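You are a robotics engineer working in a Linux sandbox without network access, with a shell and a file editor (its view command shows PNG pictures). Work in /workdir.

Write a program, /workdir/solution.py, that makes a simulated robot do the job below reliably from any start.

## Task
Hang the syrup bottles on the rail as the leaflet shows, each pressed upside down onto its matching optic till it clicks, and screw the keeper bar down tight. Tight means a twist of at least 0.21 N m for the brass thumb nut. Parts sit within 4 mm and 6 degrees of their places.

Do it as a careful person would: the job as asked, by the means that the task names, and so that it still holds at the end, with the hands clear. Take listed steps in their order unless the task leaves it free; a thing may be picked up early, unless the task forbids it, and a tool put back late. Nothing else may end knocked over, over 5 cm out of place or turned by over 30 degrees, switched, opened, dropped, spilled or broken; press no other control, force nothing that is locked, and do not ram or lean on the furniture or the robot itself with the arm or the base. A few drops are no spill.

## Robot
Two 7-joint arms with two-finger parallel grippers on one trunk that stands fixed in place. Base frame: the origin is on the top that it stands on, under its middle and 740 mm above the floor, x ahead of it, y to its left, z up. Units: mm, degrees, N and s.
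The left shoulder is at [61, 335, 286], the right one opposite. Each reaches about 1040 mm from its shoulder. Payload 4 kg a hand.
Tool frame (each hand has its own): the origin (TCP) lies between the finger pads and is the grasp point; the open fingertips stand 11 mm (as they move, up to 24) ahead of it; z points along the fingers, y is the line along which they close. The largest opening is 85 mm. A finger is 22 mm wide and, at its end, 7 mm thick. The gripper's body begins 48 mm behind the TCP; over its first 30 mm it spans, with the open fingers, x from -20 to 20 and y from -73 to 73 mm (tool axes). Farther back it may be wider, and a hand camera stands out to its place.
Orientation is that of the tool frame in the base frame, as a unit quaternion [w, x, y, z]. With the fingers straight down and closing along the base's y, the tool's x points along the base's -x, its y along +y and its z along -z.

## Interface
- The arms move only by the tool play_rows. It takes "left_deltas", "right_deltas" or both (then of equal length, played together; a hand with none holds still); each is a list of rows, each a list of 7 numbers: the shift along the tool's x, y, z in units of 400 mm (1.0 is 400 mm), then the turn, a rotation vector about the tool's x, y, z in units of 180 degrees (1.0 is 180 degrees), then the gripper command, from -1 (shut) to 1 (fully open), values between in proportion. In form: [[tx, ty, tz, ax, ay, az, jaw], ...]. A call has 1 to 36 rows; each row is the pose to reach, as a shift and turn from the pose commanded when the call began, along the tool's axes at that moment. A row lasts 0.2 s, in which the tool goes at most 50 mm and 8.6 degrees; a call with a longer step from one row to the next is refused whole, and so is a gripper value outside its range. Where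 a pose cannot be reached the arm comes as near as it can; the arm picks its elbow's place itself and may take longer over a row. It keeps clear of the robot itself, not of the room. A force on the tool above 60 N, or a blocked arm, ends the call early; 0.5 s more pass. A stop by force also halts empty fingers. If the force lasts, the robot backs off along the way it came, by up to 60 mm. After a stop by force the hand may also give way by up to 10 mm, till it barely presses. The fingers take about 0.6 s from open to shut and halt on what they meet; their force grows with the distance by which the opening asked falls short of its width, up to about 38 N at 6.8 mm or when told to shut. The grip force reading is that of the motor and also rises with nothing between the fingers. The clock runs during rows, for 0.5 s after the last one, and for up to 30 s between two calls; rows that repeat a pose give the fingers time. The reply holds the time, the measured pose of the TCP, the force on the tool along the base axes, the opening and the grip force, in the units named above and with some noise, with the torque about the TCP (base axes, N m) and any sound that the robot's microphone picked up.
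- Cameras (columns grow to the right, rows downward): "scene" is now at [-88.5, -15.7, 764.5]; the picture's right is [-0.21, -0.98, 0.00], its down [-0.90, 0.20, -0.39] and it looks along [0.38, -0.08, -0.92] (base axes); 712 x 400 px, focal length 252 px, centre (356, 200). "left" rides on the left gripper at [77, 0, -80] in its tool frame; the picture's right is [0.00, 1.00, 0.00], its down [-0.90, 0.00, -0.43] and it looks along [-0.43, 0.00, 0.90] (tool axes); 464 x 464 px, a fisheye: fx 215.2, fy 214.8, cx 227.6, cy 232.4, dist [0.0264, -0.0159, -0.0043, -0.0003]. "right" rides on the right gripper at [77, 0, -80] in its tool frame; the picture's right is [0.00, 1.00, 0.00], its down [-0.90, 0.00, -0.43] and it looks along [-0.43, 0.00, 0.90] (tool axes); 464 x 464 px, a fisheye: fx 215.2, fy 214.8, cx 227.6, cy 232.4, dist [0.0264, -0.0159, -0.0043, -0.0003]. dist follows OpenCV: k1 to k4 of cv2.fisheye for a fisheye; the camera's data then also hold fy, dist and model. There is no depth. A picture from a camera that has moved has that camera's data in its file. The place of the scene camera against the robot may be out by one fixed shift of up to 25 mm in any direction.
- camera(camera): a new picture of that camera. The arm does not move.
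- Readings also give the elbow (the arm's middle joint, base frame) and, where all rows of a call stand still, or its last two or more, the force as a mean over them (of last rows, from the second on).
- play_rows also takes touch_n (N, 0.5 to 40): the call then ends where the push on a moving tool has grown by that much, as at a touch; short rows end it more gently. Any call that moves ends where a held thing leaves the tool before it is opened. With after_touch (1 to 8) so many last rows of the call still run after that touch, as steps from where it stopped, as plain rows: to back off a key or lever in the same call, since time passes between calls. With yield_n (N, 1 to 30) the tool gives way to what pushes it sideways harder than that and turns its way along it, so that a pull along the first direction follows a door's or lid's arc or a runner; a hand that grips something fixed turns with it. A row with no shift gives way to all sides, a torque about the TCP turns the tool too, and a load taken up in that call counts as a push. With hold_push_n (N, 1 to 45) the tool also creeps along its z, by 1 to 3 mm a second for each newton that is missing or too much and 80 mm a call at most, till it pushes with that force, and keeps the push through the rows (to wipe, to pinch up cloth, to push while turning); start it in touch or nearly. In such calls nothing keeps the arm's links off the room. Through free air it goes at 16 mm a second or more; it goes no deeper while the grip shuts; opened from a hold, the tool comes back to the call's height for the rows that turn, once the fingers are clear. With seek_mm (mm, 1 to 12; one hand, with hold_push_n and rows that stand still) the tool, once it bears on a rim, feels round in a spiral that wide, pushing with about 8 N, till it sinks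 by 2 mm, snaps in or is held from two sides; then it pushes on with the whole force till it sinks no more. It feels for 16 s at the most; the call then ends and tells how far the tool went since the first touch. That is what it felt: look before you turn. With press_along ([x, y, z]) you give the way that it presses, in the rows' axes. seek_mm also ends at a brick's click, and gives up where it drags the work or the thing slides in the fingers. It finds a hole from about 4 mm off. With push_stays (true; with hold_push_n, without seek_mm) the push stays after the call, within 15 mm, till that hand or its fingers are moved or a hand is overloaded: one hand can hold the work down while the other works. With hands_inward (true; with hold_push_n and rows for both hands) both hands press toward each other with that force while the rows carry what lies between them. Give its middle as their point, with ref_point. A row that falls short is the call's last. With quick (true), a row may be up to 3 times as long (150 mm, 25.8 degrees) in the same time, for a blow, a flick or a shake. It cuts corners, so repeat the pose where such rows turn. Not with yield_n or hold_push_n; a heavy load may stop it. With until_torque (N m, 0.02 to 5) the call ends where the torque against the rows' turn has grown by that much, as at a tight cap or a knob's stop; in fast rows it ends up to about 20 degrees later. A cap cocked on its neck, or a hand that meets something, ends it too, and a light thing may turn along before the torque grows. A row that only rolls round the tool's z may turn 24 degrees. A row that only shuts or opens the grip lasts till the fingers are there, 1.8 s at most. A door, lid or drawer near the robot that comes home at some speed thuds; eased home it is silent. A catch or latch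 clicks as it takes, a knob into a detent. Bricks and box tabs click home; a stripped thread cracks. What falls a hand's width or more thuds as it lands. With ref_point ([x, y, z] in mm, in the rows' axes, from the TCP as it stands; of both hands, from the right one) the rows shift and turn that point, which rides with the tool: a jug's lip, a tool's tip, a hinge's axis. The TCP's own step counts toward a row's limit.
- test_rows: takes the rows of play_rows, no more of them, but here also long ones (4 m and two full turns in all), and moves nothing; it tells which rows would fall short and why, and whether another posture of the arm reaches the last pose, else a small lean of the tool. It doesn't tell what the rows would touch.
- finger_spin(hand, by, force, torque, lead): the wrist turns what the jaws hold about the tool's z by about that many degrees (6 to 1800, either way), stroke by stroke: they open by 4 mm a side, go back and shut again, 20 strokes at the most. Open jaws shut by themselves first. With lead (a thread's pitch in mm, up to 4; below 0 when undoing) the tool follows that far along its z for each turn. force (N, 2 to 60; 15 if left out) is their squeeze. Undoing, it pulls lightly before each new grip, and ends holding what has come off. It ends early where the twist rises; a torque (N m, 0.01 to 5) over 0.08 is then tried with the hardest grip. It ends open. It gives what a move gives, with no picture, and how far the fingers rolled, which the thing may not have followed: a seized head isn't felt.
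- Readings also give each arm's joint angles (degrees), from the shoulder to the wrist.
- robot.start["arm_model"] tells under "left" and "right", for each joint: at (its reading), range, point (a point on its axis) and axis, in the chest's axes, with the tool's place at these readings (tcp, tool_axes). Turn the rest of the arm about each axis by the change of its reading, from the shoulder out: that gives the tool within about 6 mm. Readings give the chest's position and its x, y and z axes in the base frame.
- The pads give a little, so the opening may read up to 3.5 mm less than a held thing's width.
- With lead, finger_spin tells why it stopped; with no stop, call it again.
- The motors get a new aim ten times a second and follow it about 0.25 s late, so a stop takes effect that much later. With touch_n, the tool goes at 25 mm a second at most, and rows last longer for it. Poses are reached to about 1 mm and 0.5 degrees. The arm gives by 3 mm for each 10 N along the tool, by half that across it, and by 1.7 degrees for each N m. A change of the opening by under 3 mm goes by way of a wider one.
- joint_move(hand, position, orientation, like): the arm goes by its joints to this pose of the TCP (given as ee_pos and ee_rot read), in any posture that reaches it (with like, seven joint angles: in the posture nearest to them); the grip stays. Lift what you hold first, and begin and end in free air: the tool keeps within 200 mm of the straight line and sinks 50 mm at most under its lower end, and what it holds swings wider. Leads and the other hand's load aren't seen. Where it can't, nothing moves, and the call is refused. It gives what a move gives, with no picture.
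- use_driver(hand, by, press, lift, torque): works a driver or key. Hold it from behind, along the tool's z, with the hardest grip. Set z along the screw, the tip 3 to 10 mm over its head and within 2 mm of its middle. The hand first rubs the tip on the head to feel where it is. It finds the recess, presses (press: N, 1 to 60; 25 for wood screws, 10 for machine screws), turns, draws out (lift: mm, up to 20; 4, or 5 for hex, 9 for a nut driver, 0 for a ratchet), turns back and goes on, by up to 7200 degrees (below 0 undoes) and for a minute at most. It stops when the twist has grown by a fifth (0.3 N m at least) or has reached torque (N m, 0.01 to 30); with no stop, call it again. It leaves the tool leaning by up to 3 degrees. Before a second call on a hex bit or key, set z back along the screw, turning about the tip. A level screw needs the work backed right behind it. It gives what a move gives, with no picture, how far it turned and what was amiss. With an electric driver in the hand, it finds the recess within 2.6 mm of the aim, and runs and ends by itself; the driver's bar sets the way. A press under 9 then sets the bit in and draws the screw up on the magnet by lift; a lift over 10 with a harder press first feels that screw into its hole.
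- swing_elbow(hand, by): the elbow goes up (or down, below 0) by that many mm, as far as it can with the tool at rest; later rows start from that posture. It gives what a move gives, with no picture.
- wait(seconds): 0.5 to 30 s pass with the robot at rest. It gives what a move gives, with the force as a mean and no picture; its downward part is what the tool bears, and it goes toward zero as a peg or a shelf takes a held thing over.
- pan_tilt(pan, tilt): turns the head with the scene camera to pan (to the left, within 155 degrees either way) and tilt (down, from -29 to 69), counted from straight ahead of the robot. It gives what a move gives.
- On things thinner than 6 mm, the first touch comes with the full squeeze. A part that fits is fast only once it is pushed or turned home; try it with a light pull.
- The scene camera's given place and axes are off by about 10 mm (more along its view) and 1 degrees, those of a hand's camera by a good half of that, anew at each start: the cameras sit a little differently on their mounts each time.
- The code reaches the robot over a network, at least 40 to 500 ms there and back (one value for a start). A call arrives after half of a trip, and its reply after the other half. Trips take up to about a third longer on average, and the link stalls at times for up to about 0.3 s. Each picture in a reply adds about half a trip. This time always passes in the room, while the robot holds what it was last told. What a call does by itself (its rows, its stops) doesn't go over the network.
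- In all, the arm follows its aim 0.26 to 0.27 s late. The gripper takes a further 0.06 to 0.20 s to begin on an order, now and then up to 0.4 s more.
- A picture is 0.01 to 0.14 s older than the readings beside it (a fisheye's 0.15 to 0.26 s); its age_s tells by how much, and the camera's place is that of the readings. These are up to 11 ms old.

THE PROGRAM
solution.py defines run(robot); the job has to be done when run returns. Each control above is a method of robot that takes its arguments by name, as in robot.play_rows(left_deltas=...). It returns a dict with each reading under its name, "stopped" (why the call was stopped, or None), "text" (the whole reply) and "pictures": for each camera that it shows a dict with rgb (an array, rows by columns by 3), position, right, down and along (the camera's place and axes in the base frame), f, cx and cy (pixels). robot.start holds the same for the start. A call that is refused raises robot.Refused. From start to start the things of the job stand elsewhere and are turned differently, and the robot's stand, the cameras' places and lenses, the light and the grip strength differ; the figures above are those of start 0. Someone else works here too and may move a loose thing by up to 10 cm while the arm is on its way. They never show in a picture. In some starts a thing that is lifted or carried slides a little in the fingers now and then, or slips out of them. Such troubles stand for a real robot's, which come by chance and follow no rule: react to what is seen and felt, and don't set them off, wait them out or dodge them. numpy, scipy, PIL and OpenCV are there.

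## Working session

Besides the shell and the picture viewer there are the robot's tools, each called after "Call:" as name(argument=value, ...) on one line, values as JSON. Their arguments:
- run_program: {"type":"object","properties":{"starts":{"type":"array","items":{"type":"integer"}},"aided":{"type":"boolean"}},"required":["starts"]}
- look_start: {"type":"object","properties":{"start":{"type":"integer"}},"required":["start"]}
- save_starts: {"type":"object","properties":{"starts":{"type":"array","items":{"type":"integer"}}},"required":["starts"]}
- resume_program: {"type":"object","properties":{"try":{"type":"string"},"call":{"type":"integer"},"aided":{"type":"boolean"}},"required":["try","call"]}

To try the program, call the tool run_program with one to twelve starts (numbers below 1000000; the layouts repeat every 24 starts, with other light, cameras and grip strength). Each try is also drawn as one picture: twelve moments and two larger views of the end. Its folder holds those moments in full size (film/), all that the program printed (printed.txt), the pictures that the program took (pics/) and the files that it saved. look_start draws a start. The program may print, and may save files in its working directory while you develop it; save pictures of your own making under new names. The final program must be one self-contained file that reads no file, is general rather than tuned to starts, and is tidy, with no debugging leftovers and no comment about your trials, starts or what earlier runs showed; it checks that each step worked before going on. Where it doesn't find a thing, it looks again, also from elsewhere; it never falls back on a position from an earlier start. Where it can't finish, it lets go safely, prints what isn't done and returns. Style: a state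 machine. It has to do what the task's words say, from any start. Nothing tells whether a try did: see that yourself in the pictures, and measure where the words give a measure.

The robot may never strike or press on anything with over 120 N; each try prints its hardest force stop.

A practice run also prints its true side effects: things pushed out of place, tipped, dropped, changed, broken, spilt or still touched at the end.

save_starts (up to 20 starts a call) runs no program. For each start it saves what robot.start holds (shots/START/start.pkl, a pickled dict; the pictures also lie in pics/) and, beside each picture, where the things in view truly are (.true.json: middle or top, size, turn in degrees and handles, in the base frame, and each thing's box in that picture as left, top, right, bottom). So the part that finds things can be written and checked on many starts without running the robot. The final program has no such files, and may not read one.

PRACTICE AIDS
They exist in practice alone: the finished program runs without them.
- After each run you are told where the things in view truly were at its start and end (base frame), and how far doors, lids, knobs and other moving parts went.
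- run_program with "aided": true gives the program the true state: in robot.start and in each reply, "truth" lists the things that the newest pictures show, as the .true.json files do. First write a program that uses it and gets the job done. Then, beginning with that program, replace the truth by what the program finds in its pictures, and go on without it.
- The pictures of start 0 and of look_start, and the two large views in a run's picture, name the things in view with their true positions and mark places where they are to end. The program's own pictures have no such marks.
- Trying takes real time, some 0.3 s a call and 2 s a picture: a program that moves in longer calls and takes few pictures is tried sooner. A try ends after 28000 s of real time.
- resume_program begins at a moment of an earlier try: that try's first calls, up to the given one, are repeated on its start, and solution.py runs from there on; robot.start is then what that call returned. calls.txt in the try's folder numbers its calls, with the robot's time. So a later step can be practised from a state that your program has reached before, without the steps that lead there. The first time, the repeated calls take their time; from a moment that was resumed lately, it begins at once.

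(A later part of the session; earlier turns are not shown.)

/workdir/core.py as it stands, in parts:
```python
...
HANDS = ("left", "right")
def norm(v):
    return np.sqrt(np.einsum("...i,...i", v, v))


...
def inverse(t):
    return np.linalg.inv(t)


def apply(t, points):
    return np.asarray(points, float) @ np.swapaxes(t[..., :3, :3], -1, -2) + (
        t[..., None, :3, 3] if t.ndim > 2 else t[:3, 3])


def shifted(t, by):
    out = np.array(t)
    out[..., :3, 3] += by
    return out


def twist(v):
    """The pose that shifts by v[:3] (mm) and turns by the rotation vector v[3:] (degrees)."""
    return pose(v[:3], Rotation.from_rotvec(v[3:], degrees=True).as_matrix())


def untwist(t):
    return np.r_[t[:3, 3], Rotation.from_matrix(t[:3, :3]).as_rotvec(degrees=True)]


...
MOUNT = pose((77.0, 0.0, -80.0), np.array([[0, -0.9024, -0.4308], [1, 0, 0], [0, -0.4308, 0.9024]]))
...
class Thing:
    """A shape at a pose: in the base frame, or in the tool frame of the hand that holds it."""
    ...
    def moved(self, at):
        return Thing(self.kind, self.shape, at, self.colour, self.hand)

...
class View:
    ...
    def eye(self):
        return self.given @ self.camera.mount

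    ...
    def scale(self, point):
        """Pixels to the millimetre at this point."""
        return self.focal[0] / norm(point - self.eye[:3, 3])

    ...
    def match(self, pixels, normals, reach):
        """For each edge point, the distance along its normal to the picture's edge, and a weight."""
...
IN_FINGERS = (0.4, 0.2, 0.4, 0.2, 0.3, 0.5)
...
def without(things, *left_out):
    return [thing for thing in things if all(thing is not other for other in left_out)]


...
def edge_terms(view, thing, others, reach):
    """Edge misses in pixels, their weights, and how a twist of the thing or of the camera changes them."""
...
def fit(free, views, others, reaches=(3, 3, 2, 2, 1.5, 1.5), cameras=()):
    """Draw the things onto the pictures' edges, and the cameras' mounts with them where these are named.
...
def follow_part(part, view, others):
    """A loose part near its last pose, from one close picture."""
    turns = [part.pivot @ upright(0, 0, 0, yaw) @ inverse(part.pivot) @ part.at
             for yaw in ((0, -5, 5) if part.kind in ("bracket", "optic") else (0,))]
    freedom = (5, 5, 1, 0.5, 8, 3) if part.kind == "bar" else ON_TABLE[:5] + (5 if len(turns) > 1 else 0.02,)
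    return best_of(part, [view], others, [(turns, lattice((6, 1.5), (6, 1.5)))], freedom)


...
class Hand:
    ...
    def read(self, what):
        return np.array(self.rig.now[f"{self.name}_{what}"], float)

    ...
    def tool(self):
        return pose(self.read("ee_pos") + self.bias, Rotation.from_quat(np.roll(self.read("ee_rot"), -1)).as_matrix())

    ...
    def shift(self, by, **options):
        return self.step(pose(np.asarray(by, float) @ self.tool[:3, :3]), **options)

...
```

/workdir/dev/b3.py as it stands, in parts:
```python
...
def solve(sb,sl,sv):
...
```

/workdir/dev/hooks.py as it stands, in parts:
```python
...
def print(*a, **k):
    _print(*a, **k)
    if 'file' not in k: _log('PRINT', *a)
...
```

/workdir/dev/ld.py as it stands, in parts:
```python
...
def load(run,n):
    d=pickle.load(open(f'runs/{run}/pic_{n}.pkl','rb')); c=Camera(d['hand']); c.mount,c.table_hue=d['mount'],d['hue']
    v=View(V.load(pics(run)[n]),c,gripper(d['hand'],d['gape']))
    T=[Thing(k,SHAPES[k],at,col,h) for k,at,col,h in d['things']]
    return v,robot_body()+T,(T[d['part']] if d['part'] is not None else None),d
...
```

```bash
cd /workdir && export OMP_NUM_THREADS=1 OPENBLAS_NUM_THREADS=1 && cat > dev/q6.py <<'E'
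from dev.ld import *
import sys,copy
def legs(run):
    L=open(f'runs/{run}/log.txt').read().split('\n'); st=None
    for l in L:
        if l and l[0]!=' ' and not l.startswith('PRINT'): st=l.split()[0]
        m=re.match(r'\s+#(\d+) pic',l)
        if m: yield st,int(m.group(1))
CEN={'optic':(-8,0,51.5)}
def truth_of(d,p,at):
    c=apply(at,CEN.get(p.kind,p.shape.middle if p.kind!='nut' else (0,0,9)))
    T=[t for t in d['truth'] if p.kind in t['name']]
    if not T: return None,None
    t=min(T,key=lambda t:norm(np.array(t['centre'])-c)); return c-np.array(t['centre']),t
def pads_of(v): return Thing("pads", v.screens[0].shape, np.eye(4), hand=v.hand)
if __name__=='__main__':
  R={}
  for run in sorted(os.listdir('runs')):
    if run[:3] not in ('013','014','017','018','019','020'): continue
    seen=0
    for st,n in legs(run):
        if st not in('approach','align'): continue
        v,T,p,d=load(run,n)
        if run=='020_start59' and 50<n<340: continue
        stand=[t for t in T if t.kind=='stand'][0]; O=without(T,p); row=[]
        pd=pads_of(v); sc=v.screens; v.screens=sc[1:]; fit({pd:(2,2,.01,.01,.01,.01)},[v],T); v.screens=sc
        if st=='approach':
            f,m=follow_part(p,v,O); e,_=truth_of(d,p,f.at)
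            if e is None: continue
            row=[e@v.tool[:3,:3]]
        else:
            e0,_=truth_of(d,p,v.tool@p.at)
            if e0 is None: continue
            f=p.moved(p.at); fit({f:IN_FINGERS},[v],O); e1,_=truth_of(d,p,v.tool@f.at)
            row=[e0@v.tool[:3,:3],e1@v.tool[:3,:3]]
        R.setdefault((run,v.hand),[]).append((st,p.kind,row,pd.at[:2,3],d['gape']))
  for k,L in R.items():
    print(k,'pads',' '.join(f"{g:.0f}:{p[0]:.1f},{p[1]:.1f}" for _,_,_,p,g in L[:9]))
    print('    ',' '.join(f"{kind[:3]}{'' if st=='approach' else '*'}"+'>'.join(','.join(f'{x:.1f}' for x in e[:2]) for e in row) for st,kind,row,_,_ in L[:12]))
E
python -m dev.q6
```

```text
('013_start50', 'right') pads 54:0.6,0.6 52:0.8,0.6 36:-0.4,-0.1 59:0.8,0.5 43:0.4,0.4
     bra-0.7,-0.4 bra-0.8,0.7 bra*-0.2,0.1>-0.4,0.2 opt-0.6,0.6 opt*-0.6,0.3>-0.4,0.5
('013_start50', 'left') pads 54:0.3,0.4 38:-2.2,0.4 55:0.1,0.5 38:-1.4,-0.0
     bra-1.7,1.1 bra*-1.1,-1.9>-1.2,-1.5 bra-2.0,-0.3 bra*-1.2,1.1>-1.3,1.2
('014_start50', 'right') pads 60:0.7,0.4 43:-0.3,1.0 60:0.4,0.5 43:-0.3,-0.1 59:0.6,0.6 43:-0.6,1.0 49:0.1,0.6 48:0.7,0.6
     opt-0.8,0.6 opt*-0.5,0.2>-0.5,0.4 opt-0.5,0.5 opt*-0.3,0.1>0.0,0.2 opt-0.0,1.3 opt*-0.2,0.1>-0.2,0.3 bot-2.4,1.0 bot0.8,0.6
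('014_start50', 'left') pads 73:0.6,0.4 51:-0.4,-0.2 73:0.3,0.4 51:-0.0,0.1 48:0.5,0.6 73:0.4,0.4 50:-0.3,-0.1
     bot0.7,0.7 bot*-0.0,-0.5>-0.6,-0.2 bot0.7,1.3 bot*-0.1,-0.7>-0.6,-0.4 bot-5.6,0.2 bot0.9,1.2 bot*0.1,-0.1>-0.2,0.1
('017_start50', 'right') pads 44:0.6,0.6 22:-0.6,-0.0 52:0.6,0.6 32:-0.4,-0.1 50:0.7,0.6
     sle0.2,-0.8 sle*0.3,-0.1>0.3,0.2 bar-0.4,-0.5 bar*-0.1,-1.1>-0.2,-0.6 nut-0.4,1.8
('017_start50', 'left') pads 43:0.6,0.6 23:-1.0,-0.1
     sle-1.7,-1.2 sle*-1.4,-0.9>-2.0,-0.9
('018_start52', 'left') pads 44:0.6,0.4 24:-1.1,-0.1
     sle-0.6,-1.1 sle*-1.4,-0.4>-1.8,-0.1
('019_start55', 'right') pads 43:0.6,0.2 23:-1.1,-0.2 43:1.0,0.3 23:-1.1,-0.2 52:0.1,0.3 31:0.7,-0.3
     sle-1.4,0.9 sle*-1.3,0.8>-1.5,0.9 sle-2.0,1.0 sle*-1.7,0.0>-2.1,0.0 bar0.3,-0.2 bar*-0.5,-0.5>-0.5,-0.6
('019_start55', 'left') pads 51:-0.2,0.3
     nut-2.6,-0.9
('019_start57', 'right') pads 43:0.5,0.5 23:-1.6,0.0 52:0.4,0.5
     sle-0.9,-0.3 sle*-1.5,-0.2>-1.7,0.0 bar1.2,-0.1
('019_start57', 'left') pads 44:0.0,0.5 24:1.0,0.5
     sle-2.4,0.2 sle*-2.3,0.6>-2.4,0.8
('020_start53', 'right') pads 44:0.9,0.5 23:-0.8,-0.1 44:0.8,0.5 23:-0.5,-0.1 51:1.4,0.5 31:0.5,-0.1 52:0.7,0.5 32:-0.5,-0.2
     sle-0.7,-0.2 sle*-0.3,-1.2>-0.5,-0.8 sle-0.1,0.4 sle*-0.4,-0.1>-0.6,0.2 bar0.5,-0.2 bar*0.8,0.5>1.1,0.3 nut-0.9,-0.0 nut*-1.5,0.3>-2.0,0.5
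('020_start53', 'left') pads 51:0.5,0.4 34:-0.2,-0.1
     nut-2.4,0.6 nut*-0.9,0.1>-1.2,0.3
('020_start54', 'right') pads 44:-0.2,0.4 23:-1.0,-0.1 43:0.0,0.4 24:-0.9,0.3 51:0.8,0.4 32:-0.9,-0.2
     sle-0.2,-0.4 sle*-0.7,-0.4>-1.2,-0.3 sle-1.1,-0.4 sle*-0.6,0.3>-0.9,0.5 bar0.4,0.2 bar*0.5,-0.4>0.6,-0.1
('020_start55', 'right') pads 43:0.4,0.4 23:-1.6,-0.1 43:0.2,0.4 23:-1.1,-0.1 52:-0.1,0.4 31:1.2,0.1
     sle-2.0,1.2 sle*-1.8,0.2>-2.0,0.2 sle-2.6,1.1 sle*-2.1,0.8>-2.3,1.0 bar-0.0,-0.3 bar*0.6,0.4>0.6,0.3
('020_start56', 'right') pads 44:1.4,0.2 22:0.1,-0.2 52:2.0,0.2 32:0.2,-0.2 52:1.8,0.2 34:0.4,-0.4
     sle0.6,-0.3 sle*0.8,-0.6>0.5,-0.5 bar1.9,0.5 bar*1.9,1.2>1.9,1.3 nut-0.7,-0.7 nut*-0.9,-0.5>-1.4,-0.5
('020_start56', 'left') pads 44:-0.3,0.0 23:-0.1,-0.5 52:0.2,-0.0 33:0.3,-0.6
     sle-1.3,0.3 sle*-1.4,-0.3>-1.6,-0.3 nut-0.6,0.7 nut*-1.2,1.0>-1.7,1.0
('020_start58', 'right') pads 43:-0.0,0.3 24:-0.9,0.0 53:0.3,0.2 31:0.8,-0.3 52:1.2,0.4 32:0.2,-0.1 52:0.3,0.3 32:0.9,-0.1
     sle-1.0,0.8 sle*-0.5,-0.5>-0.8,-0.3 bar0.8,1.1 bar*0.9,1.1>0.9,1.1 nut0.1,0.4 nut*-0.8,-0.9>-1.3,-0.9 nut-0.6,0.3 nut*-0.8,0.7>-1.4,0.7
('020_start58', 'left') pads 44:-0.1,0.3 23:0.6,0.4
     sle-1.5,-0.6 sle*-2.0,-0.5>-2.1,-0.3
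('020_start59', 'right') pads 43:0.7,-0.0 43:0.5,-0.1 52:0.2,-0.0 31:-0.6,0.1
     sle-1.4,-0.3 sle-0.8,-0.5 bar1.1,-0.8 bar*1.7,-0.6>1.9,-0.7
('020_start59', 'left') pads 44:0.4,0.3 23:-1.4,-0.1
     sle-0.6,0.3 sle*-1.7,0.6>-1.7,0.7
```

```bash
cd /workdir && export OMP_NUM_THREADS=1 OPENBLAS_NUM_THREADS=1 && cat > dev/q7.py <<'E'
from dev.q6 import *
def true_things(d,T):
    out=[]
    for p in T:
        if p.kind in ('bracket','optic','sleeve','nut','bottle') and not p.hand and abs(p.at[2,3])<1:
            e,t=truth_of(d,p,p.at)
            if e is None or norm(e)>4: continue
            q=p.moved(shifted(p.at,-e*[1,1,0]))
            out.append(q)
    return out
if __name__=='__main__':
  for run in sorted(os.listdir('runs')):
    if run[:3] not in ('013','019','020'): continue
    for hand in HANDS:
        views=[]; cam=None; jobs=[]
        for st,n in legs(run):
            if run=='020_start59' and 50<n<340: continue
            if st not in('approach','settle','inspect'): continue
            v,T,p,d=load(run,n)
            if v.hand!=hand: continue
            cam=cam or v.camera; v.camera=cam; jobs.append((v,true_things(d,T),T))
        if len(jobs)<2: continue
        m0=cam.mount.copy()
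        for reach in (3,2,2,1.5,1.5):
            h=np.diag(np.array([3,3,3,1,1,1.])**-2); g=np.zeros(6)
            for v,TT,T in jobs:
                for t in TT:
                    if v.scale(t.middle)<.55: continue
                    miss,w,_,j=edge_terms(v,t,TT+[x for x in T if x.kind in('stand','bar','robot','leaflet')],reach)
                    w=w*min(1,25/(w.sum()+1e-9)); h+=j.T@(j*w[:,None]); g+=j.T@(w*miss)
            cam.mount=cam.mount@twist(np.linalg.solve(h,g))
        D=MOUNT@cam.mount@inverse(MOUNT@m0)
        dm=untwist(inverse(m0)@cam.mount)
        print(run,hand,len(jobs),'shift(tool)',MOUNT[:3,:3]@dm[:3],'rot(tool)',MOUNT[:3,:3]@dm[3:],'sd',np.sqrt(np.diag(np.linalg.inv(h))),'mount',untwist(m0).round(1))
E
python -m dev.q7
```

```text
013_start50 left 4 shift(tool) [ 0.3  -0.61  0.44] rot(tool) [-0.16  0.25  0.15] sd [0.2  0.2  0.12 0.06 0.06 0.03] mount [ 2.1 -0.6  7.7 -0.2 -0.1 -0.2]
013_start50 right 5 shift(tool) [ 0.02 -0.14 -0.18] rot(tool) [0.02 0.08 0.08] sd [0.14 0.12 0.09 0.05 0.05 0.04] mount [-3.4  7.2  2.3  0.1  0.3  0.6]
019_start55 right 6 shift(tool) [ 1.61 -1.1   0.55] rot(tool) [-0.1  -0.14 -0.13] sd [0.2  0.18 0.13 0.05 0.05 0.02] mount [ 0.6  0.2 -3.4 -0.5 -0.3 -0.4]
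019_start57 left 2 shift(tool) [ 2.21 -0.24  1.15] rot(tool) [-0.07 -0.22  0.11] sd [0.55 0.58 0.72 0.16 0.15 0.08] mount [ 2.2 -1.6  1.4 -0.   0.  -0. ]
019_start57 right 3 shift(tool) [0.52 0.08 0.87] rot(tool) [0.   0.03 0.04] sd [0.22 0.27 0.16 0.08 0.07 0.04] mount [ -0.2 -12.6   0.3   0.3  -0.1  -0.1]
020_start53 left 2 shift(tool) [ 0.53 -0.42  0.62] rot(tool) [0.06 0.11 0.  ] sd [0.39 0.56 0.33 0.18 0.09 0.04] mount [ 0.9  2.7 -5.3  0.1 -0.2 -0. ]
020_start53 right 8 shift(tool) [ 0.08 -0.47  0.14] rot(tool) [-0.14  0.07 -0.03] sd [0.13 0.11 0.1  0.03 0.03 0.02] mount [ 0.8 -2.6  5.5 -0.4 -0.2  0.2]
020_start54 right 5 shift(tool) [ 1.09 -0.12 -0.31] rot(tool) [-0.14 -0.23 -0.09] sd [0.17 0.15 0.11 0.04 0.04 0.02] mount [ 2.6 -0.6 -1.1  0.9 -0.8 -0.3]
020_start55 right 5 shift(tool) [ 1.94 -1.41  0.87] rot(tool) [-0.12 -0.17 -0.14] sd [0.19 0.19 0.12 0.05 0.04 0.02] mount [ 0.7  0.8 -3.4 -0.4 -0.3 -0.4]
020_start56 left 4 shift(tool) [-0.6  -0.4   0.87] rot(tool) [-0.04  0.33 -0.03] sd [0.22 0.2  0.17 0.06 0.05 0.03] mount [-4.6  8.3 -3.3 -0.  -0.5 -0.3]
020_start56 right 6 shift(tool) [-0.79  0.59  0.06] rot(tool) [0.04 0.03 0.15] sd [0.15 0.14 0.1  0.04 0.04 0.02] mount [ 5.  -5.5  5.7  0.2  0.4  0.2]
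020_start58 left 2 shift(tool) [0.32 0.03 0.11] rot(tool) [-0.08  0.15 -0.08] sd [0.26 0.18 0.19 0.06 0.08 0.04] mount [ -0.9  -3.8 -12.5  -0.    0.   -0.4]
020_start58 right 8 shift(tool) [0.13 0.19 0.59] rot(tool) [ 0.2  -0.04  0.18] sd [0.17 0.12 0.11 0.04 0.05 0.03] mount [-1.9 -0.8 -5.7  0.2 -0.2 -0.1]
020_start59 left 2 shift(tool) [-0.55  0.27  0.45] rot(tool) [ 0.13  0.26 -0.03] sd [0.24 0.25 0.18 0.07 0.06 0.04] mount [-3.  -5.5 -1.1  0.1 -0.1  0.3]
020_start59 right 4 shift(tool) [-1.18  0.42  0.6 ] rot(tool) [ 0.04  0.4  -0.13] sd [0.3  0.25 0.21 0.07 0.08 0.04] mount [ -2.3  -2.8 -11.1  -0.1   0.3   0.1]
```

```bash
cd /workdir && ls && cat mk.sh dev.sh res.sh && wc -l src/* && cat src/a0_head* src/a_math* src/b_shape* src/c_view* src/d_parts*
```

```text
core.py
dev
dev.sh
lg
lgn
mk.sh
pics
res.sh
runs
shots
solution.py
src
start0
tru.py
v
cat src/a0_head.py; for f in src/a_*.py src/[b-z]_*.py; do cat $f; echo; echo; done
# usage: sh dev.sh [extra python line ...]
sh mk.sh > core.py; cat core.py dev/hooks.py > solution.py; for l in "$@"; do echo "$l" >> solution.py; done
# usage: sh res.sh RUN CALL [lines]
r=$1; n=$2; shift; shift
sh dev.sh "$@"; python -c "print('run = resume(%r, $n)' % open('runs/$r/state_$n.pkl','rb').read())" >> solution.py
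    8 src/a0_head.py
   70 src/a_math.py
  123 src/b_shape.py
  193 src/c_view.py
  170 src/d_parts.py
  122 src/e_arm.py
  140 src/f_plan.py
   74 src/g_grasp.py
   84 src/h_fit.py
  193 src/i_find.py
   61 src/k_scene.py
  144 src/l_planner.py
  115 src/m_rig.py
   85 src/n_pilot.py
  249 src/p_job.py
    2 src/z_run.py
 1833 total
import functools
import itertools

import cv2
import numpy as np
from scipy import ndimage
from scipy.spatial.transform import Rotation

EX, EY, EZ = np.eye(3)
HANDS = ("left", "right")


def norm(v):
    return np.sqrt(np.einsum("...i,...i", v, v))


def unit(v):
    v = np.asarray(v, float)
    return v / (norm(v)[..., None] + 1e-12)


def wrap(angle, period=360.0):
    return (angle + period / 2) % period - period / 2


def turn(axis, degrees):
    """Rotation matrices about one unit axis, for one angle or an array of them."""
    k = np.array([[0, -axis[2], axis[1]], [axis[2], 0, -axis[0]], [-axis[1], axis[0], 0]])
    a = np.radians(np.asarray(degrees, float))[..., None, None]
    return np.eye(3) + np.sin(a) * k + (1 - np.cos(a)) * (k @ k)


def pose(position=(0, 0, 0), rotation=np.eye(3)):
    position, rotation = np.asarray(position, float), np.asarray(rotation, float)
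    out = np.zeros(np.broadcast_shapes(position.shape[:-1], rotation.shape[:-2]) + (4, 4))
    out[..., :3, :3], out[..., :3, 3], out[..., 3, 3] = rotation, position, 1
    return out


def upright(x, y, z=0.0, yaw=0.0):
    return pose((x, y, z), turn(EZ, yaw))


def inverse(t):
    return np.linalg.inv(t)


def apply(t, points):
    return np.asarray(points, float) @ np.swapaxes(t[..., :3, :3], -1, -2) + (
        t[..., None, :3, 3] if t.ndim > 2 else t[:3, 3])


def shifted(t, by):
    out = np.array(t)
    out[..., :3, 3] += by
    return out


def twist(v):
    """The pose that shifts by v[:3] (mm) and turns by the rotation vector v[3:] (degrees)."""
    return pose(v[:3], Rotation.from_rotvec(v[3:], degrees=True).as_matrix())


def untwist(t):
    return np.r_[t[:3, 3], Rotation.from_matrix(t[:3, :3]).as_rotvec(degrees=True)]


def between(a, b, share):
    """The pose that lies this share of the straight way from a to b."""
    return a @ twist(untwist(inverse(a) @ b) * share)


def yaw_of(t):
    return float(np.degrees(np.arctan2(t[1, 0], t[0, 0])))


def angle_between(a, b):
    return np.degrees(np.arccos(np.clip(np.sum(unit(a) * unit(b), axis=-1), -1, 1)))
class Shape:
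    """Boxes and turned solids, with the edges and the patches of colour that a camera can see on them."""

    def __init__(self, spacing=2.0):
        self.spacing = spacing
        self.boxes, self.cones, self.outlines = [], [], []
        self.points, self.tangents = np.zeros((0, 3)), np.zeros((0, 3))
        self.patches, self.tones = [], []

    def _count(self, length):
        return max(2, int(length / self.spacing))

    def _add(self, points, tangents):
        self.points = np.vstack([self.points, points])
        self.tangents = np.vstack([self.tangents, np.broadcast_to(tangents, points.shape)])

    def line(self, a, b):
        a, b = np.array(a, float), np.array(b, float)
        n = self._count(norm(b - a))
        self._add(a + (b - a) * ((np.arange(n) + 1) / (n + 1))[:, None], unit(b - a))

    def loop(self, *corners):
        for a, b in zip(corners, corners[1:] + corners[:1]):
            self.line(a, b)

    def ring(self, radius, z, at=(0, 0), arc=(-180, 180)):
        n = max(8, self._count(radius * np.radians(arc[1] - arc[0])))
        a = np.radians(arc[0] + (arc[1] - arc[0]) * (np.arange(n) + 0.5) / n)
        c, s = np.cos(a), np.sin(a)
        self._add(np.column_stack([at[0] + radius * c, at[1] + radius * s, np.full(n, z)]),
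                  np.column_stack([-s, c, 0 * c]))

    def box(self, x, y, z, edges="xyz"):
        lo, hi = np.array([sorted(x), sorted(y), sorted(z)], float).T
        self.boxes.append((lo, hi))
        for axis in ("xyz".index(e) for e in edges):
            for corner in itertools.product(*[(lo[i],) if i == axis else (lo[i], hi[i]) for i in range(3)]):
                self.line(corner, corner + np.eye(3)[axis] * (hi - lo))

    def lathe(self, profile, at=(0, 0), outline=True):
        """A solid turned about an upright axis; profile lists (radius, height) upward."""
        for (r0, z0), (r1, z1) in zip(profile, profile[1:]):
            self.cones.append((*at, r0, z0, r1, z1))
            if outline:
                n = self._count(np.hypot(r1 - r0, z1 - z0))
                for s in (np.arange(n) + 1) / (n + 1):
                    self.outlines.append((*at, r0 + (r1 - r0) * s, z0 + (z1 - z0) * s, (r1 - r0) / (z1 - z0)))

    def paint(self, tone, xs, ys, zs):
        for point in itertools.product(xs, ys, zs):
            self.patches.append(point)
            self.tones.append(tone)

    def paint_round(self, tone, radius, zs, angles=range(0, 360, 30)):
        for a in np.radians(angles):
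            self.paint(tone, [radius * np.cos(a)], [radius * np.sin(a)], zs)

    def edges(self, eye):
        """Edge points and their tangents, with the outlines as seen from eye (own frame)."""
        if not self.outlines:
            return self.points, self.tangents
        x, y, r, z, slope = np.tile(np.array(self.outlines), (2, 1)).T
        cosine = (r + slope * (eye[2] - z)) / (np.hypot(eye[0] - x, eye[1] - y) + 1e-9)
        side = np.repeat([1, -1], len(self.outlines))
        a = np.arctan2(eye[1] - y, eye[0] - x) + side * np.arccos(np.clip(cosine, -1, 1))
        c, s, shown = np.cos(a), np.sin(a), np.abs(cosine) < 0.9
        return (np.vstack([self.points, np.column_stack([x + r * c, y + r * s, z])[shown]]),
                np.vstack([self.tangents, unit(np.column_stack([slope * c, slope * s, 1 + 0 * c]))[shown]]))

    def hides(self, points, eye, grow=-0.3):
        """Whether the solids, grown by so much, stand between each point and the eye."""
        ray = (eye - points)[:, None]
        ray = np.where(np.abs(ray) < 1e-6, 1e-6, ray)
        start = points[:, None]
        hidden = np.zeros(len(points), bool)
        if self.boxes:
            lo, hi = np.array(self.boxes).transpose(1, 0, 2)
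            a, b = (lo - grow - start) / ray, (hi + grow - start) / ray
            hidden |= (np.maximum(np.minimum(a, b).max(2), 0) < np.minimum(np.maximum(a, b).min(2), 1)).any(1)
        if self.cones:
            x, y, r0, z0, r1, z1 = np.array(self.cones).T
            a, b = (z0 - grow - start[..., 2]) / ray[..., 2], (z1 + grow - start[..., 2]) / ray[..., 2]
            near, far = np.maximum(np.minimum(a, b), 0), np.minimum(np.maximum(a, b), 1)
            slope = (r1 - r0) / (z1 - z0)
            px, py, pr = start[..., 0] - x, start[..., 1] - y, r0 + grow + slope * (start[..., 2] - z0)
            dx, dy, dr = ray[..., 0], ray[..., 1], slope * ray[..., 2]
            qa, qb, qc = dx ** 2 + dy ** 2 - dr ** 2, px * dx + py * dy - pr * dr, px ** 2 + py ** 2 - pr ** 2
            best = np.clip(-qb / np.where(np.abs(qa) < 1e-9, 1e-9, qa), near, far)
            least = np.min([qa * t * t + 2 * qb * t + qc for t in (near, far, best)], axis=0)
            hidden |= ((least < 0) & (near < far)).any(1)
        return hidden

    def distance(self, points):
        """Distance of each point from the solids; below zero inside them."""
        gaps = []
        if self.boxes:
            lo, hi = np.array(self.boxes).transpose(1, 0, 2)
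            d = np.maximum(lo - points[:, None], points[:, None] - hi)
            gaps.append(norm(np.maximum(d, 0)) + np.minimum(d.max(2), 0))
        if self.cones:
            x, y, r0, z0, r1, z1 = np.array(self.cones).T
            z = points[:, 2:]
            radius = r0 + (r1 - r0) * np.clip((z - z0) / (z1 - z0), 0, 1)
            out, up = np.hypot(points[:, :1] - x, points[:, 1:2] - y) - radius, np.maximum(z0 - z, z - z1)
            gaps.append(np.hypot(np.maximum(out, 0), np.maximum(up, 0)) + np.minimum(np.maximum(out, up), 0))
        return np.hstack(gaps).min(1)

    def corners(self):
        """Points whose hull holds the shape."""
        out = [c for lo, hi in self.boxes for c in itertools.product(*zip(lo, hi))]
        for x, y, r0, z0, r1, z1 in self.cones:
            out += [(x + r * np.cos(a), y + r * np.sin(a), z) for r, z in ((r0, z0), (r1, z1))
                    for a in np.arange(8) * np.pi / 4]
        return np.array(out)

    def middle(self):
        return (self.corners.min(0) + self.corners.max(0)) / 2

    def radius(self):
        return norm(self.corners - self.middle).max() + 2
MOUNT = pose((77.0, 0.0, -80.0), np.array([[0, -0.9024, -0.4308], [1, 0, 0], [0, -0.4308, 0.9024]]))
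COLOURS = ("green", "yellow", "red")


class Thing:
    """A shape at a pose: in the base frame, or in the tool frame of the hand that holds it."""

    def __init__(self, kind, shape, at, colour=None, hand=None):
        self.kind, self.shape, self.at, self.colour, self.hand = kind, shape, at, colour, hand

    def __str__(self):
        return f"{self.colour} {self.kind}" if self.colour else self.kind

    def moved(self, at):
        return Thing(self.kind, self.shape, at, self.colour, self.hand)

    @property
    def middle(self):
        return apply(self.at, self.shape.middle)

    @property
    def pivot(self):
        """The frame in which its pose is corrected."""
        return np.eye(4) if self.hand else pose(self.middle)


class Camera:
    """What is learnt of a hand's camera: how it sits off its given place, and the table's hue in it."""

    def __init__(self, hand):
        self.hand, self.mount, self.table_hue = hand, np.eye(4), -0.28


def sample(image, pixels, how=cv2.INTER_LINEAR):
    flat = np.asarray(pixels, np.float32).reshape(-1, 2)
    rows = np.zeros((len(flat) // 1024 + 1, 1024, 2), np.float32)
    rows.reshape(-1, 2)[:len(flat)] = flat
    out = cv2.remap(image, rows, None, how)
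    return out.reshape(-1, *image.shape[2:])[:len(flat)].reshape(*pixels.shape[:-1], *image.shape[2:])


def ramp(value, zero, one):
    return np.clip((value - zero) / (one - zero), 0, 1)


class View:
    """One picture of a hand's camera."""

    def __init__(self, picture, camera, screens):
        self.camera, self.hand, self.screens = camera, camera.hand, screens
        axes = np.column_stack([picture[k] for k in ("right", "down", "along")])
        self.given = pose(picture["position"], Rotation.from_matrix(axes).as_matrix())
        self.tool = self.given @ inverse(MOUNT)
        self.focal = np.array([picture["f"], picture["fy"]], float)
        self.centre = np.array([picture["cx"], picture["cy"]], float)
        self.dist = np.array(picture["dist"], float)
        self.rgb = np.asarray(picture["rgb"], np.float32)
        self._slopes = {}

    @property
    def eye(self):
        return self.given @ self.camera.mount

    def lens(self, p):
        r = np.hypot(p[..., 0], p[..., 1]) + 1e-9
        t = np.minimum(np.arctan2(r, p[..., 2]), 1.4)
        s, k = t * t, self.dist
        bent = t * (1 + s * (k[0] + s * (k[1] + s * (k[2] + s * k[3]))))
        return self.centre + self.focal * p[..., :2] * (bent / r)[..., None]

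    def project(self, points):
        return self.lens(apply(inverse(self.eye), points))

    def scale(self, point):
        """Pixels to the millimetre at this point."""
        return self.focal[0] / norm(point - self.eye[:3, 3])

    def inside(self, pixels, border=8):
        size = np.array(self.rgb.shape[1::-1])
        return (norm(pixels - self.centre) < 240 - border) & ((pixels > border) & (pixels < size - border)).all(-1)

    def place_of(self, thing):
        return self.tool @ thing.at if thing.hand else thing.at

    def blockers(self, thing, others, slack=5.0):
        """The things that may stand between the camera and this thing, were it to move by slack."""
        things = [thing] + [t for t in [*others, *self.screens] if t is not thing and t.hand in (None, self.hand)]
        toward = np.array([apply(self.place_of(t), t.shape.middle) for t in things]) - self.eye[:3, 3]
        radii, depth = np.array([t.shape.radius + slack * (t is thing) for t in things]), norm(toward)
        cones = np.where(depth > radii, np.degrees(np.arcsin(np.minimum(radii / depth, 1))), 180)
        near = (depth - radii < depth[0] + radii[0]) & (angle_between(toward, toward[0]) < cones + cones[0])
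        return [t for t, close in zip(things[1:], near[1:]) if close]

    def in_sight(self, points, blockers, own=None):
        """Which of these points (base frame) the picture shows."""
        eye, seen = self.eye[:3, 3], self.inside(self.project(points))
        for thing in [own] * (own is not None) + blockers:
            if seen.any():
                back = inverse(self.place_of(thing))
                seen[seen] = ~thing.shape.hides(apply(back, points[seen]), apply(back, eye), -0.3 if thing is own else 0.8)
        return seen

    def clear(self):
        """One at the pixels that show the room, zero at the rim and on the gripper."""
        offset = (np.stack(np.meshgrid(*[np.arange(2, n, 4) for n in self.rgb.shape[1::-1]]), -1) - self.centre) / self.focal
        rays = np.dstack([unit(offset) * np.sin(norm(offset))[..., None], np.cos(norm(offset))])
        seen = self.in_sight(apply(self.eye, 300 * rays.reshape(-1, 3)), self.screens).reshape(rays.shape[:2])
        return cv2.resize(cv2.erode(np.float32(seen), None), self.rgb.shape[1::-1])

    def edges(self, thing, blockers, most=400):
        """The thing's edge points in sight (base frame), their pixels and the edges' normals there."""
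        at = self.place_of(thing)
        points, tangents = thing.shape.edges(apply(inverse(at), self.eye[:3, 3]))
        every = len(points) // (2 * most) + 1
        points, tangents = apply(at, points[::every]), tangents[::every] @ at[:3, :3].T
        pixels = self.project(points)
        step = self.project(points + 0.2 * tangents) - pixels
        seen = self.in_sight(points, blockers, thing) & (norm(step) > 0.05 * self.scale(points))
        return points[seen], pixels[seen], unit(step[seen][:, ::-1] * [1, -1])

    def slopes(self, pixels, normals, blur=0.7):
        """How fast the colour changes across and along edges with these normals at these pixels."""
        if blur not in self._slopes:
            soft = cv2.GaussianBlur(128 * (self.rgb / 128) ** 1.5 / 1.5, (0, 0), blur)
            level = (cv2.GaussianBlur(self.rgb.mean(2), (0, 0), 6)[..., None] + 10) / 128
            self._slopes[blur] = [cv2.Scharr(soft, -1, *d) / 32 / level for d in ((1, 0), (0, 1))]
        gx, gy = (sample(g, pixels, cv2.INTER_CUBIC if blur < 1 else cv2.INTER_LINEAR) for g in self._slopes[blur])
        nx, ny = np.float32(normals[..., :1]), np.float32(normals[..., 1:])
        return norm(gx * nx + gy * ny), norm(gy * nx - gx * ny)

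    def match(self, pixels, normals, reach):
        """For each edge point, the distance along its normal to the picture's edge, and a weight."""
        steps = np.arange(-reach - 1, reach + 1.01, 0.5)
        at = pixels[:, None] + steps[:, None] * normals[:, None]
        along = normals[:, None, ::-1] * [1, -1]
        c = sum(self.slopes(at + s * along, normals[:, None])[0] for s in (-0.8, 0.8)) / 2
        mid = c[:, 1:-1]
        peak = (mid >= c[:, :-2]) & (mid > c[:, 2:])
        merit = peak * mid / (mid + 8) * np.exp(-0.5 * (steps[1:-1] / (0.7 * reach)) ** 2)
        i, k = np.arange(len(c)), merit.argmax(1) + 1
        low, top, high = c[i, k - 1], c[i, k], c[i, k + 1]
        offset = steps[k] + 0.25 * (low - high) / np.minimum(low - 2 * top + high, -1e-6)
        weight = (merit.max(1) > 0) * np.clip((top - 1.5) / 6, 0, 1)
        return np.where(weight > 0, offset, 0), weight

    def hues(self):
        """The logarithms of red and of blue over green."""
        red, green, blue = cv2.GaussianBlur(self.rgb + 8, (0, 0), 0.7).transpose(2, 0, 1)
        return np.log(red / green), np.log(blue / green)

    def tones(self):
        """For each named tone, how far each pixel has it."""
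        r, b = self.hues
        level = cv2.GaussianBlur(self.rgb.mean(2) + 4, (0, 0), 0.6)
        light = level / (cv2.medianBlur(np.uint8(self.rgb.mean(2)), 61) + 4.0)
        tones = {"green": ramp(r, -0.06, -0.25) * ramp(b, 0.02, -0.1),
                 "yellow": ramp(b, -0.33, -0.55) * ramp(r, -0.2, -0.05) * ramp(r, 0.6, 0.45),
                 "red": ramp(r, 0.25, 0.45) * ramp(b / np.maximum(r, 0.1), -0.9, -0.5),
                 "blue": ramp(b, 0.08, 0.2) * ramp(r, -0.15, -0.35),
                 "dark": ramp(light, 0.8, 0.55)}
        tones["vivid"] = np.max([tones[colour] for colour in COLOURS], axis=0)
        tones["plain"] = 1 - np.maximum(tones["vivid"], tones["blue"])
        tones["grey"] = tones["plain"] * ramp(b - r - self.camera.table_hue, 0.05, 0.15)
        tones["white"] = np.maximum(tones["grey"] * ramp(light, 0.9, 1.08), tones["plain"] * ramp(light, 1.02, 1.1))
        tones["dull"] = 1 - tones["white"]
        tones["brass"] = np.maximum(tones["yellow"], ramp(light, 1.0, 1.08))
        shiny = np.float32(np.maximum(tones["white"], tones["brass"]))
        rings = [cv2.circle(np.zeros((2 * n + 1,) * 2, np.uint8), (n, n), n, 1) for n in (3, 4, 5, 7, 9, 12, 16)]
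        tones["bore"] = np.max([ramp(level / cv2.erode(level, ring), 0.95, 0.8)
                                * ramp(cv2.filter2D(shiny, -1, ring / ring.sum()), 0.2, 0.6) for ring in rings], axis=0)
        return {name: np.float32(tone) for name, tone in tones.items()}

    def support(self, thing, blockers, moves, blur):
        """Evidence for the thing after each move: sums and counts, of its edges and of its patches."""
        at = self.place_of(thing)
        moves = (moves @ self.tool[:3, :3].T if thing.hand else moves)[:, None]
        weight = min(self.scale(apply(at, thing.shape.middle)), 1.0) ** 2
        sums, counts = np.zeros((2, len(moves))), np.zeros((2, 1))
        points, _, normals = self.edges(thing, blockers, most=400 if len(moves) == 1 else 120)
        across, along = self.slopes(self.project(points + moves), normals, blur)
        edge = np.maximum(across - along, 0)
        sums[0], counts[0] = (edge / (edge + 4 / blur)).sum(1), len(points)
        if len(thing.shape.patches):
            points, tones = apply(at, thing.shape.patches), np.array(thing.shape.tones)
            seen = self.in_sight(points, blockers, thing)
            for tone in set(tones[seen]):
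                pixels = self.project(points[seen & (tones == tone)] + moves)
                sums[1] += sample(self.tones[thing.colour if tone == "own" else tone], pixels).sum(1)
            counts[1] = seen.sum()
        return weight * sums, weight * counts
# Every part's frame has x toward the stand's front, y along the rail and z up, as the part stands on the table.
PITCH = 88.0
RAIL_X, RAIL_TOP = -29.0, 80.4
POST_X, POST_Y, POST_TOP, STUD_TOP = 21.0, 155.0, 209.0, 275.0
SLOT_X, SLOT_TOP, POCKET_X, BRACKET_TOP = -7.3, 34.3, 8.2, 42.0
TONGUE_X, TONGUE_END, HOOK_UNDERSIDE, COLLAR_TOP, CORK_TOP = -34.4, 43.8, 67.6, 80.4, 103.0
BOTTLE_HEIGHT, SLEEVE_HEIGHT, BAR_THICKNESS, NUT_HEIGHT = 150.0, 45.0, 8.0, 18.0
LABEL_ARC = 82.0
TABLE_BACK, TABLE_FRONT, TABLE_SIDE = -390.0, 295.0, 650.0


def rectangle(shape, x, y, z):
    """A flat rectangle's edges; one of x, y and z is a number, the other two are ranges."""
    spans = [np.atleast_1d(v) for v in (x, y, z)]
    a, b, c, d = (tuple(p) for p in itertools.product(*spans))
    shape.loop(a, b, d, c)


def make_stand():
    s = Shape(4.0)
    s.box((-58.3, 58.3), (-184.7, 184.7), (0, 8.3), edges="")
    rectangle(s, (-58.3, 58.3), (-184.7, 184.7), 8.3)
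    s.box((RAIL_X - 4.4, RAIL_X + 4.4), (-140, 140), (40.7, RAIL_TOP))
    for at in ((POST_X, POST_Y), (POST_X, -POST_Y)):
        s.lathe([(10, 8), (10, POST_TOP)], at)
        s.spacing = 2.0
        s.lathe([(4, POST_TOP), (4, STUD_TOP)], at)
        s.ring(10, POST_TOP, at)
        s.ring(4, STUD_TOP, at)
        s.spacing = 4.0
    s.spacing = 2.0
    for y in (-PITCH, 0, PITCH):
        rectangle(s, (39, 55.2), (y - 30.6, y + 30.6), 8.3)
        rectangle(s, RAIL_X + 4.4, (y - 17, y + 17), (45.3, 75.2))
        s.paint("vivid", [42, 52], [y - 27, y + 27], [8.3])
        s.paint("vivid", [RAIL_X + 4.4], [y - 10, y + 10], [52, 68])
        s.paint("plain", [28, 47], [y - 44, y + 44], [8.3])
        for side in (-20.7, 20.7):
            s.lathe([(4, RAIL_TOP), (1.7, 88.5)], (RAIL_X, y + side))
    return s


def make_bracket():
    s, width = Shape(2.0), (-16.8, 16.8)
    back, front, slot = -18.7, 17.6, (SLOT_X - 5.45, SLOT_X + 5.45)
    for x, low in (((back, slot[0]), 0), ((slot[1], front), 0), ((back, front), SLOT_TOP)):
        s.box(x, width, (low, BRACKET_TOP), edges="")
    side = [(back, 0), (back, BRACKET_TOP), (front, BRACKET_TOP), (front, 0),
            (slot[1], 0), (slot[1], SLOT_TOP), (slot[0], SLOT_TOP), (slot[0], 0)]
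    for y in width:
        s.loop(*[(x, y, z) for x, z in side])
    for x, z in side:
        s.line((x, width[0], z), (x, width[1], z))
    rectangle(s, (POCKET_X - 4.5, POCKET_X + 4.5), (-10.5, 10.5), BRACKET_TOP)
    s.paint("dark", [POCKET_X - 1, POCKET_X + 1], [-6, 0, 6], [BRACKET_TOP])
    s.paint("grey", [-13, -5], [-11, 0, 11], [BRACKET_TOP])
    s.paint("grey", [back, front], [-9, 9], [12, 30])
    s.paint("grey", [7], width, [12, 30])
    return s


def make_optic():
    s, width = Shape(2.0), (-9.9, 9.9)
    s.lathe([(22, 0), (22, 12)], outline=False)
    s.lathe([(9.2, 22.8), (20.7, 33.5), (20.7, 47)])
    s.lathe([(19.5, 47), (19.5, 66.3)], outline=False)
    s.lathe([(20.7, 66.3), (20.7, COLLAR_TOP)])
    s.lathe([(8.5, COLLAR_TOP), (8.5, 99), (7.3, CORK_TOP)])
    for radius, z in ((20.7, 47), (20.7, 66.3), (20.7, COLLAR_TOP), (8.5, COLLAR_TOP), (7.3, CORK_TOP)):
        s.ring(radius, z)
    back, inner, top = TONGUE_X - 3.9, TONGUE_X + 3.9, 76.7
    s.box((back, -15), width, (HOOK_UNDERSIDE, top), edges="")
    s.box((back, inner), width, (TONGUE_END, top), edges="")
    side = [(-18, top), (back, top), (back, TONGUE_END), (inner, TONGUE_END), (inner, HOOK_UNDERSIDE),
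            (-18, HOOK_UNDERSIDE)]
    for y in width:
        for (x0, z0), (x1, z1) in zip(side, side[1:]):
            s.line((x0, y, z0), (x1, y, z1))
    for x, z in side[1:4]:
        s.line((x, width[0], z), (x, width[1], z))
    s.paint_round("own", 16, [COLLAR_TOP], range(0, 360, 45))
    s.paint_round("own", 20.7, [40, 73], range(0, 360, 45))
    s.paint("own", [-35, -30, -25], [-6, 6], [top])
    s.paint("own", [back], [-5, 5], [52, 68])
    s.paint("own", [TONGUE_X], width, [52, 68])
    return s


def make_bottle():
    s = Shape(3.0)
    s.lathe([(24.4, 2), (24.4, 96), (21.8, 107), (14.5, 121)])
    s.ring(24, 1.5)
    s.spacing = 2.0
    s.lathe([(13.1, 121), (13.1, BOTTLE_HEIGHT)])
    for radius, z in ((13.1, 122.5), (13.1, BOTTLE_HEIGHT), (10, BOTTLE_HEIGHT)):
        s.ring(radius, z)
    for z in (21.3, 80.5):
        s.ring(24.4, z, arc=(-LABEL_ARC, LABEL_ARC))
    for a in np.radians([-LABEL_ARC, LABEL_ARC]):
        s.line(*[(24.4 * np.cos(a), 24.4 * np.sin(a), z) for z in (21.3, 80.5)])
    s.paint_round("own", 24.4, [10, 88])
    s.paint_round("own", 19.2, [112])
    s.paint_round("dark", 13.1, [130, 142], range(0, 360, 45))
    return s


def make_tube(radius, bore, foot, height, tone):
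    s = Shape(1.5)
    s.lathe([(radius, foot), (radius, height)])
    for r, z in ((radius, foot), (radius, height), (bore, height)):
        s.ring(r, z)
    s.paint_round(tone, (radius + bore) / 2, [height], range(0, 360, 45))
    s.paint("bore", [-0.7, 0.7], [-0.7, 0.7], [height])
    return s


def make_bar():
    s = Shape(4.0)
    s.box((-15, 15), (-172, 172), (0, BAR_THICKNESS))
    s.spacing = 1.5
    for y in (-POST_Y, POST_Y):
        s.ring(5, BAR_THICKNESS, (0, y))
    s.paint("blue", [-9, 9], [-167, *range(-135, 136, 30), 167], [BAR_THICKNESS])
    return s


def make_rest():
    s = Shape(3.0)
    for y in (-110, 110):
        s.box((-30, 30), (y - 6, y + 6), (0, 12))
        s.paint("white", [-24, -12, 0, 12, 24], [y], [12])
        s.paint("dull", [-39, -35, 35, 39], [y], [12])
    s.box((-8, 8), (-104, 104), (0, 3), edges="")
    return s


def make_leaflet():
    """The board's own plane: x out of its face, y along its foot, z up its slope."""
    s = Shape(6.0)
    s.box((-30, 0), (-210, 210), (0, 300), edges="")
    rectangle(s, 0, (-210, 210), (0, 300))
    rectangle(s, 0, (8.6, 193.2), (15, 74))
    rectangle(s, 0, (30, 170), (26.2, 41.5))
    s.paint("grey", [0], [-190, -30, 120, 190], [8, 120, 170])
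    s.paint("vivid", [0], [56, 101, 146], [20, 48])
    return s


def make_solid(*boxes, lathes=()):
    s = Shape()
    for box in boxes:
        s.box(*box, edges="")
    for profile, at in lathes:
        s.lathe(profile, at, outline=False)
    return s


SHAPES = {"stand": make_stand(), "bracket": make_bracket(), "optic": make_optic(), "bottle": make_bottle(),
          "sleeve": make_tube(10.7, 4.8, 0, SLEEVE_HEIGHT, "white"), "nut": make_tube(15.6, 3.7, 3.0, NUT_HEIGHT, "brass"),
          "bar": make_bar(), "rest": make_rest(), "leaflet": make_leaflet()}

# Balls (x, y, z, radius) that hold a carried part.
LOAD_BALLS = {
    "bracket": [(x, y, z, 13) for x in (-8, 8) for y in (-7, 7) for z in (10, 32)],
    "optic": [(0, 0, 16, 24), (0, 0, 42, 23), (0, 0, 68, 24), (0, 0, 94, 11), (-31, 0, 68, 13), (-34, 0, 52, 12)],
    "bottle": [(0, 0, z, 27) for z in (18, 45, 72, 98)] + [(0, 0, 137, 16)],
    "sleeve": [(0, 0, z, 13) for z in (9, 23, 36)],
    "nut": [(0, 0, 9, 17)],
    "bar": [(0, y, 4, 17) for y in range(-160, 161, 20)],
}
```

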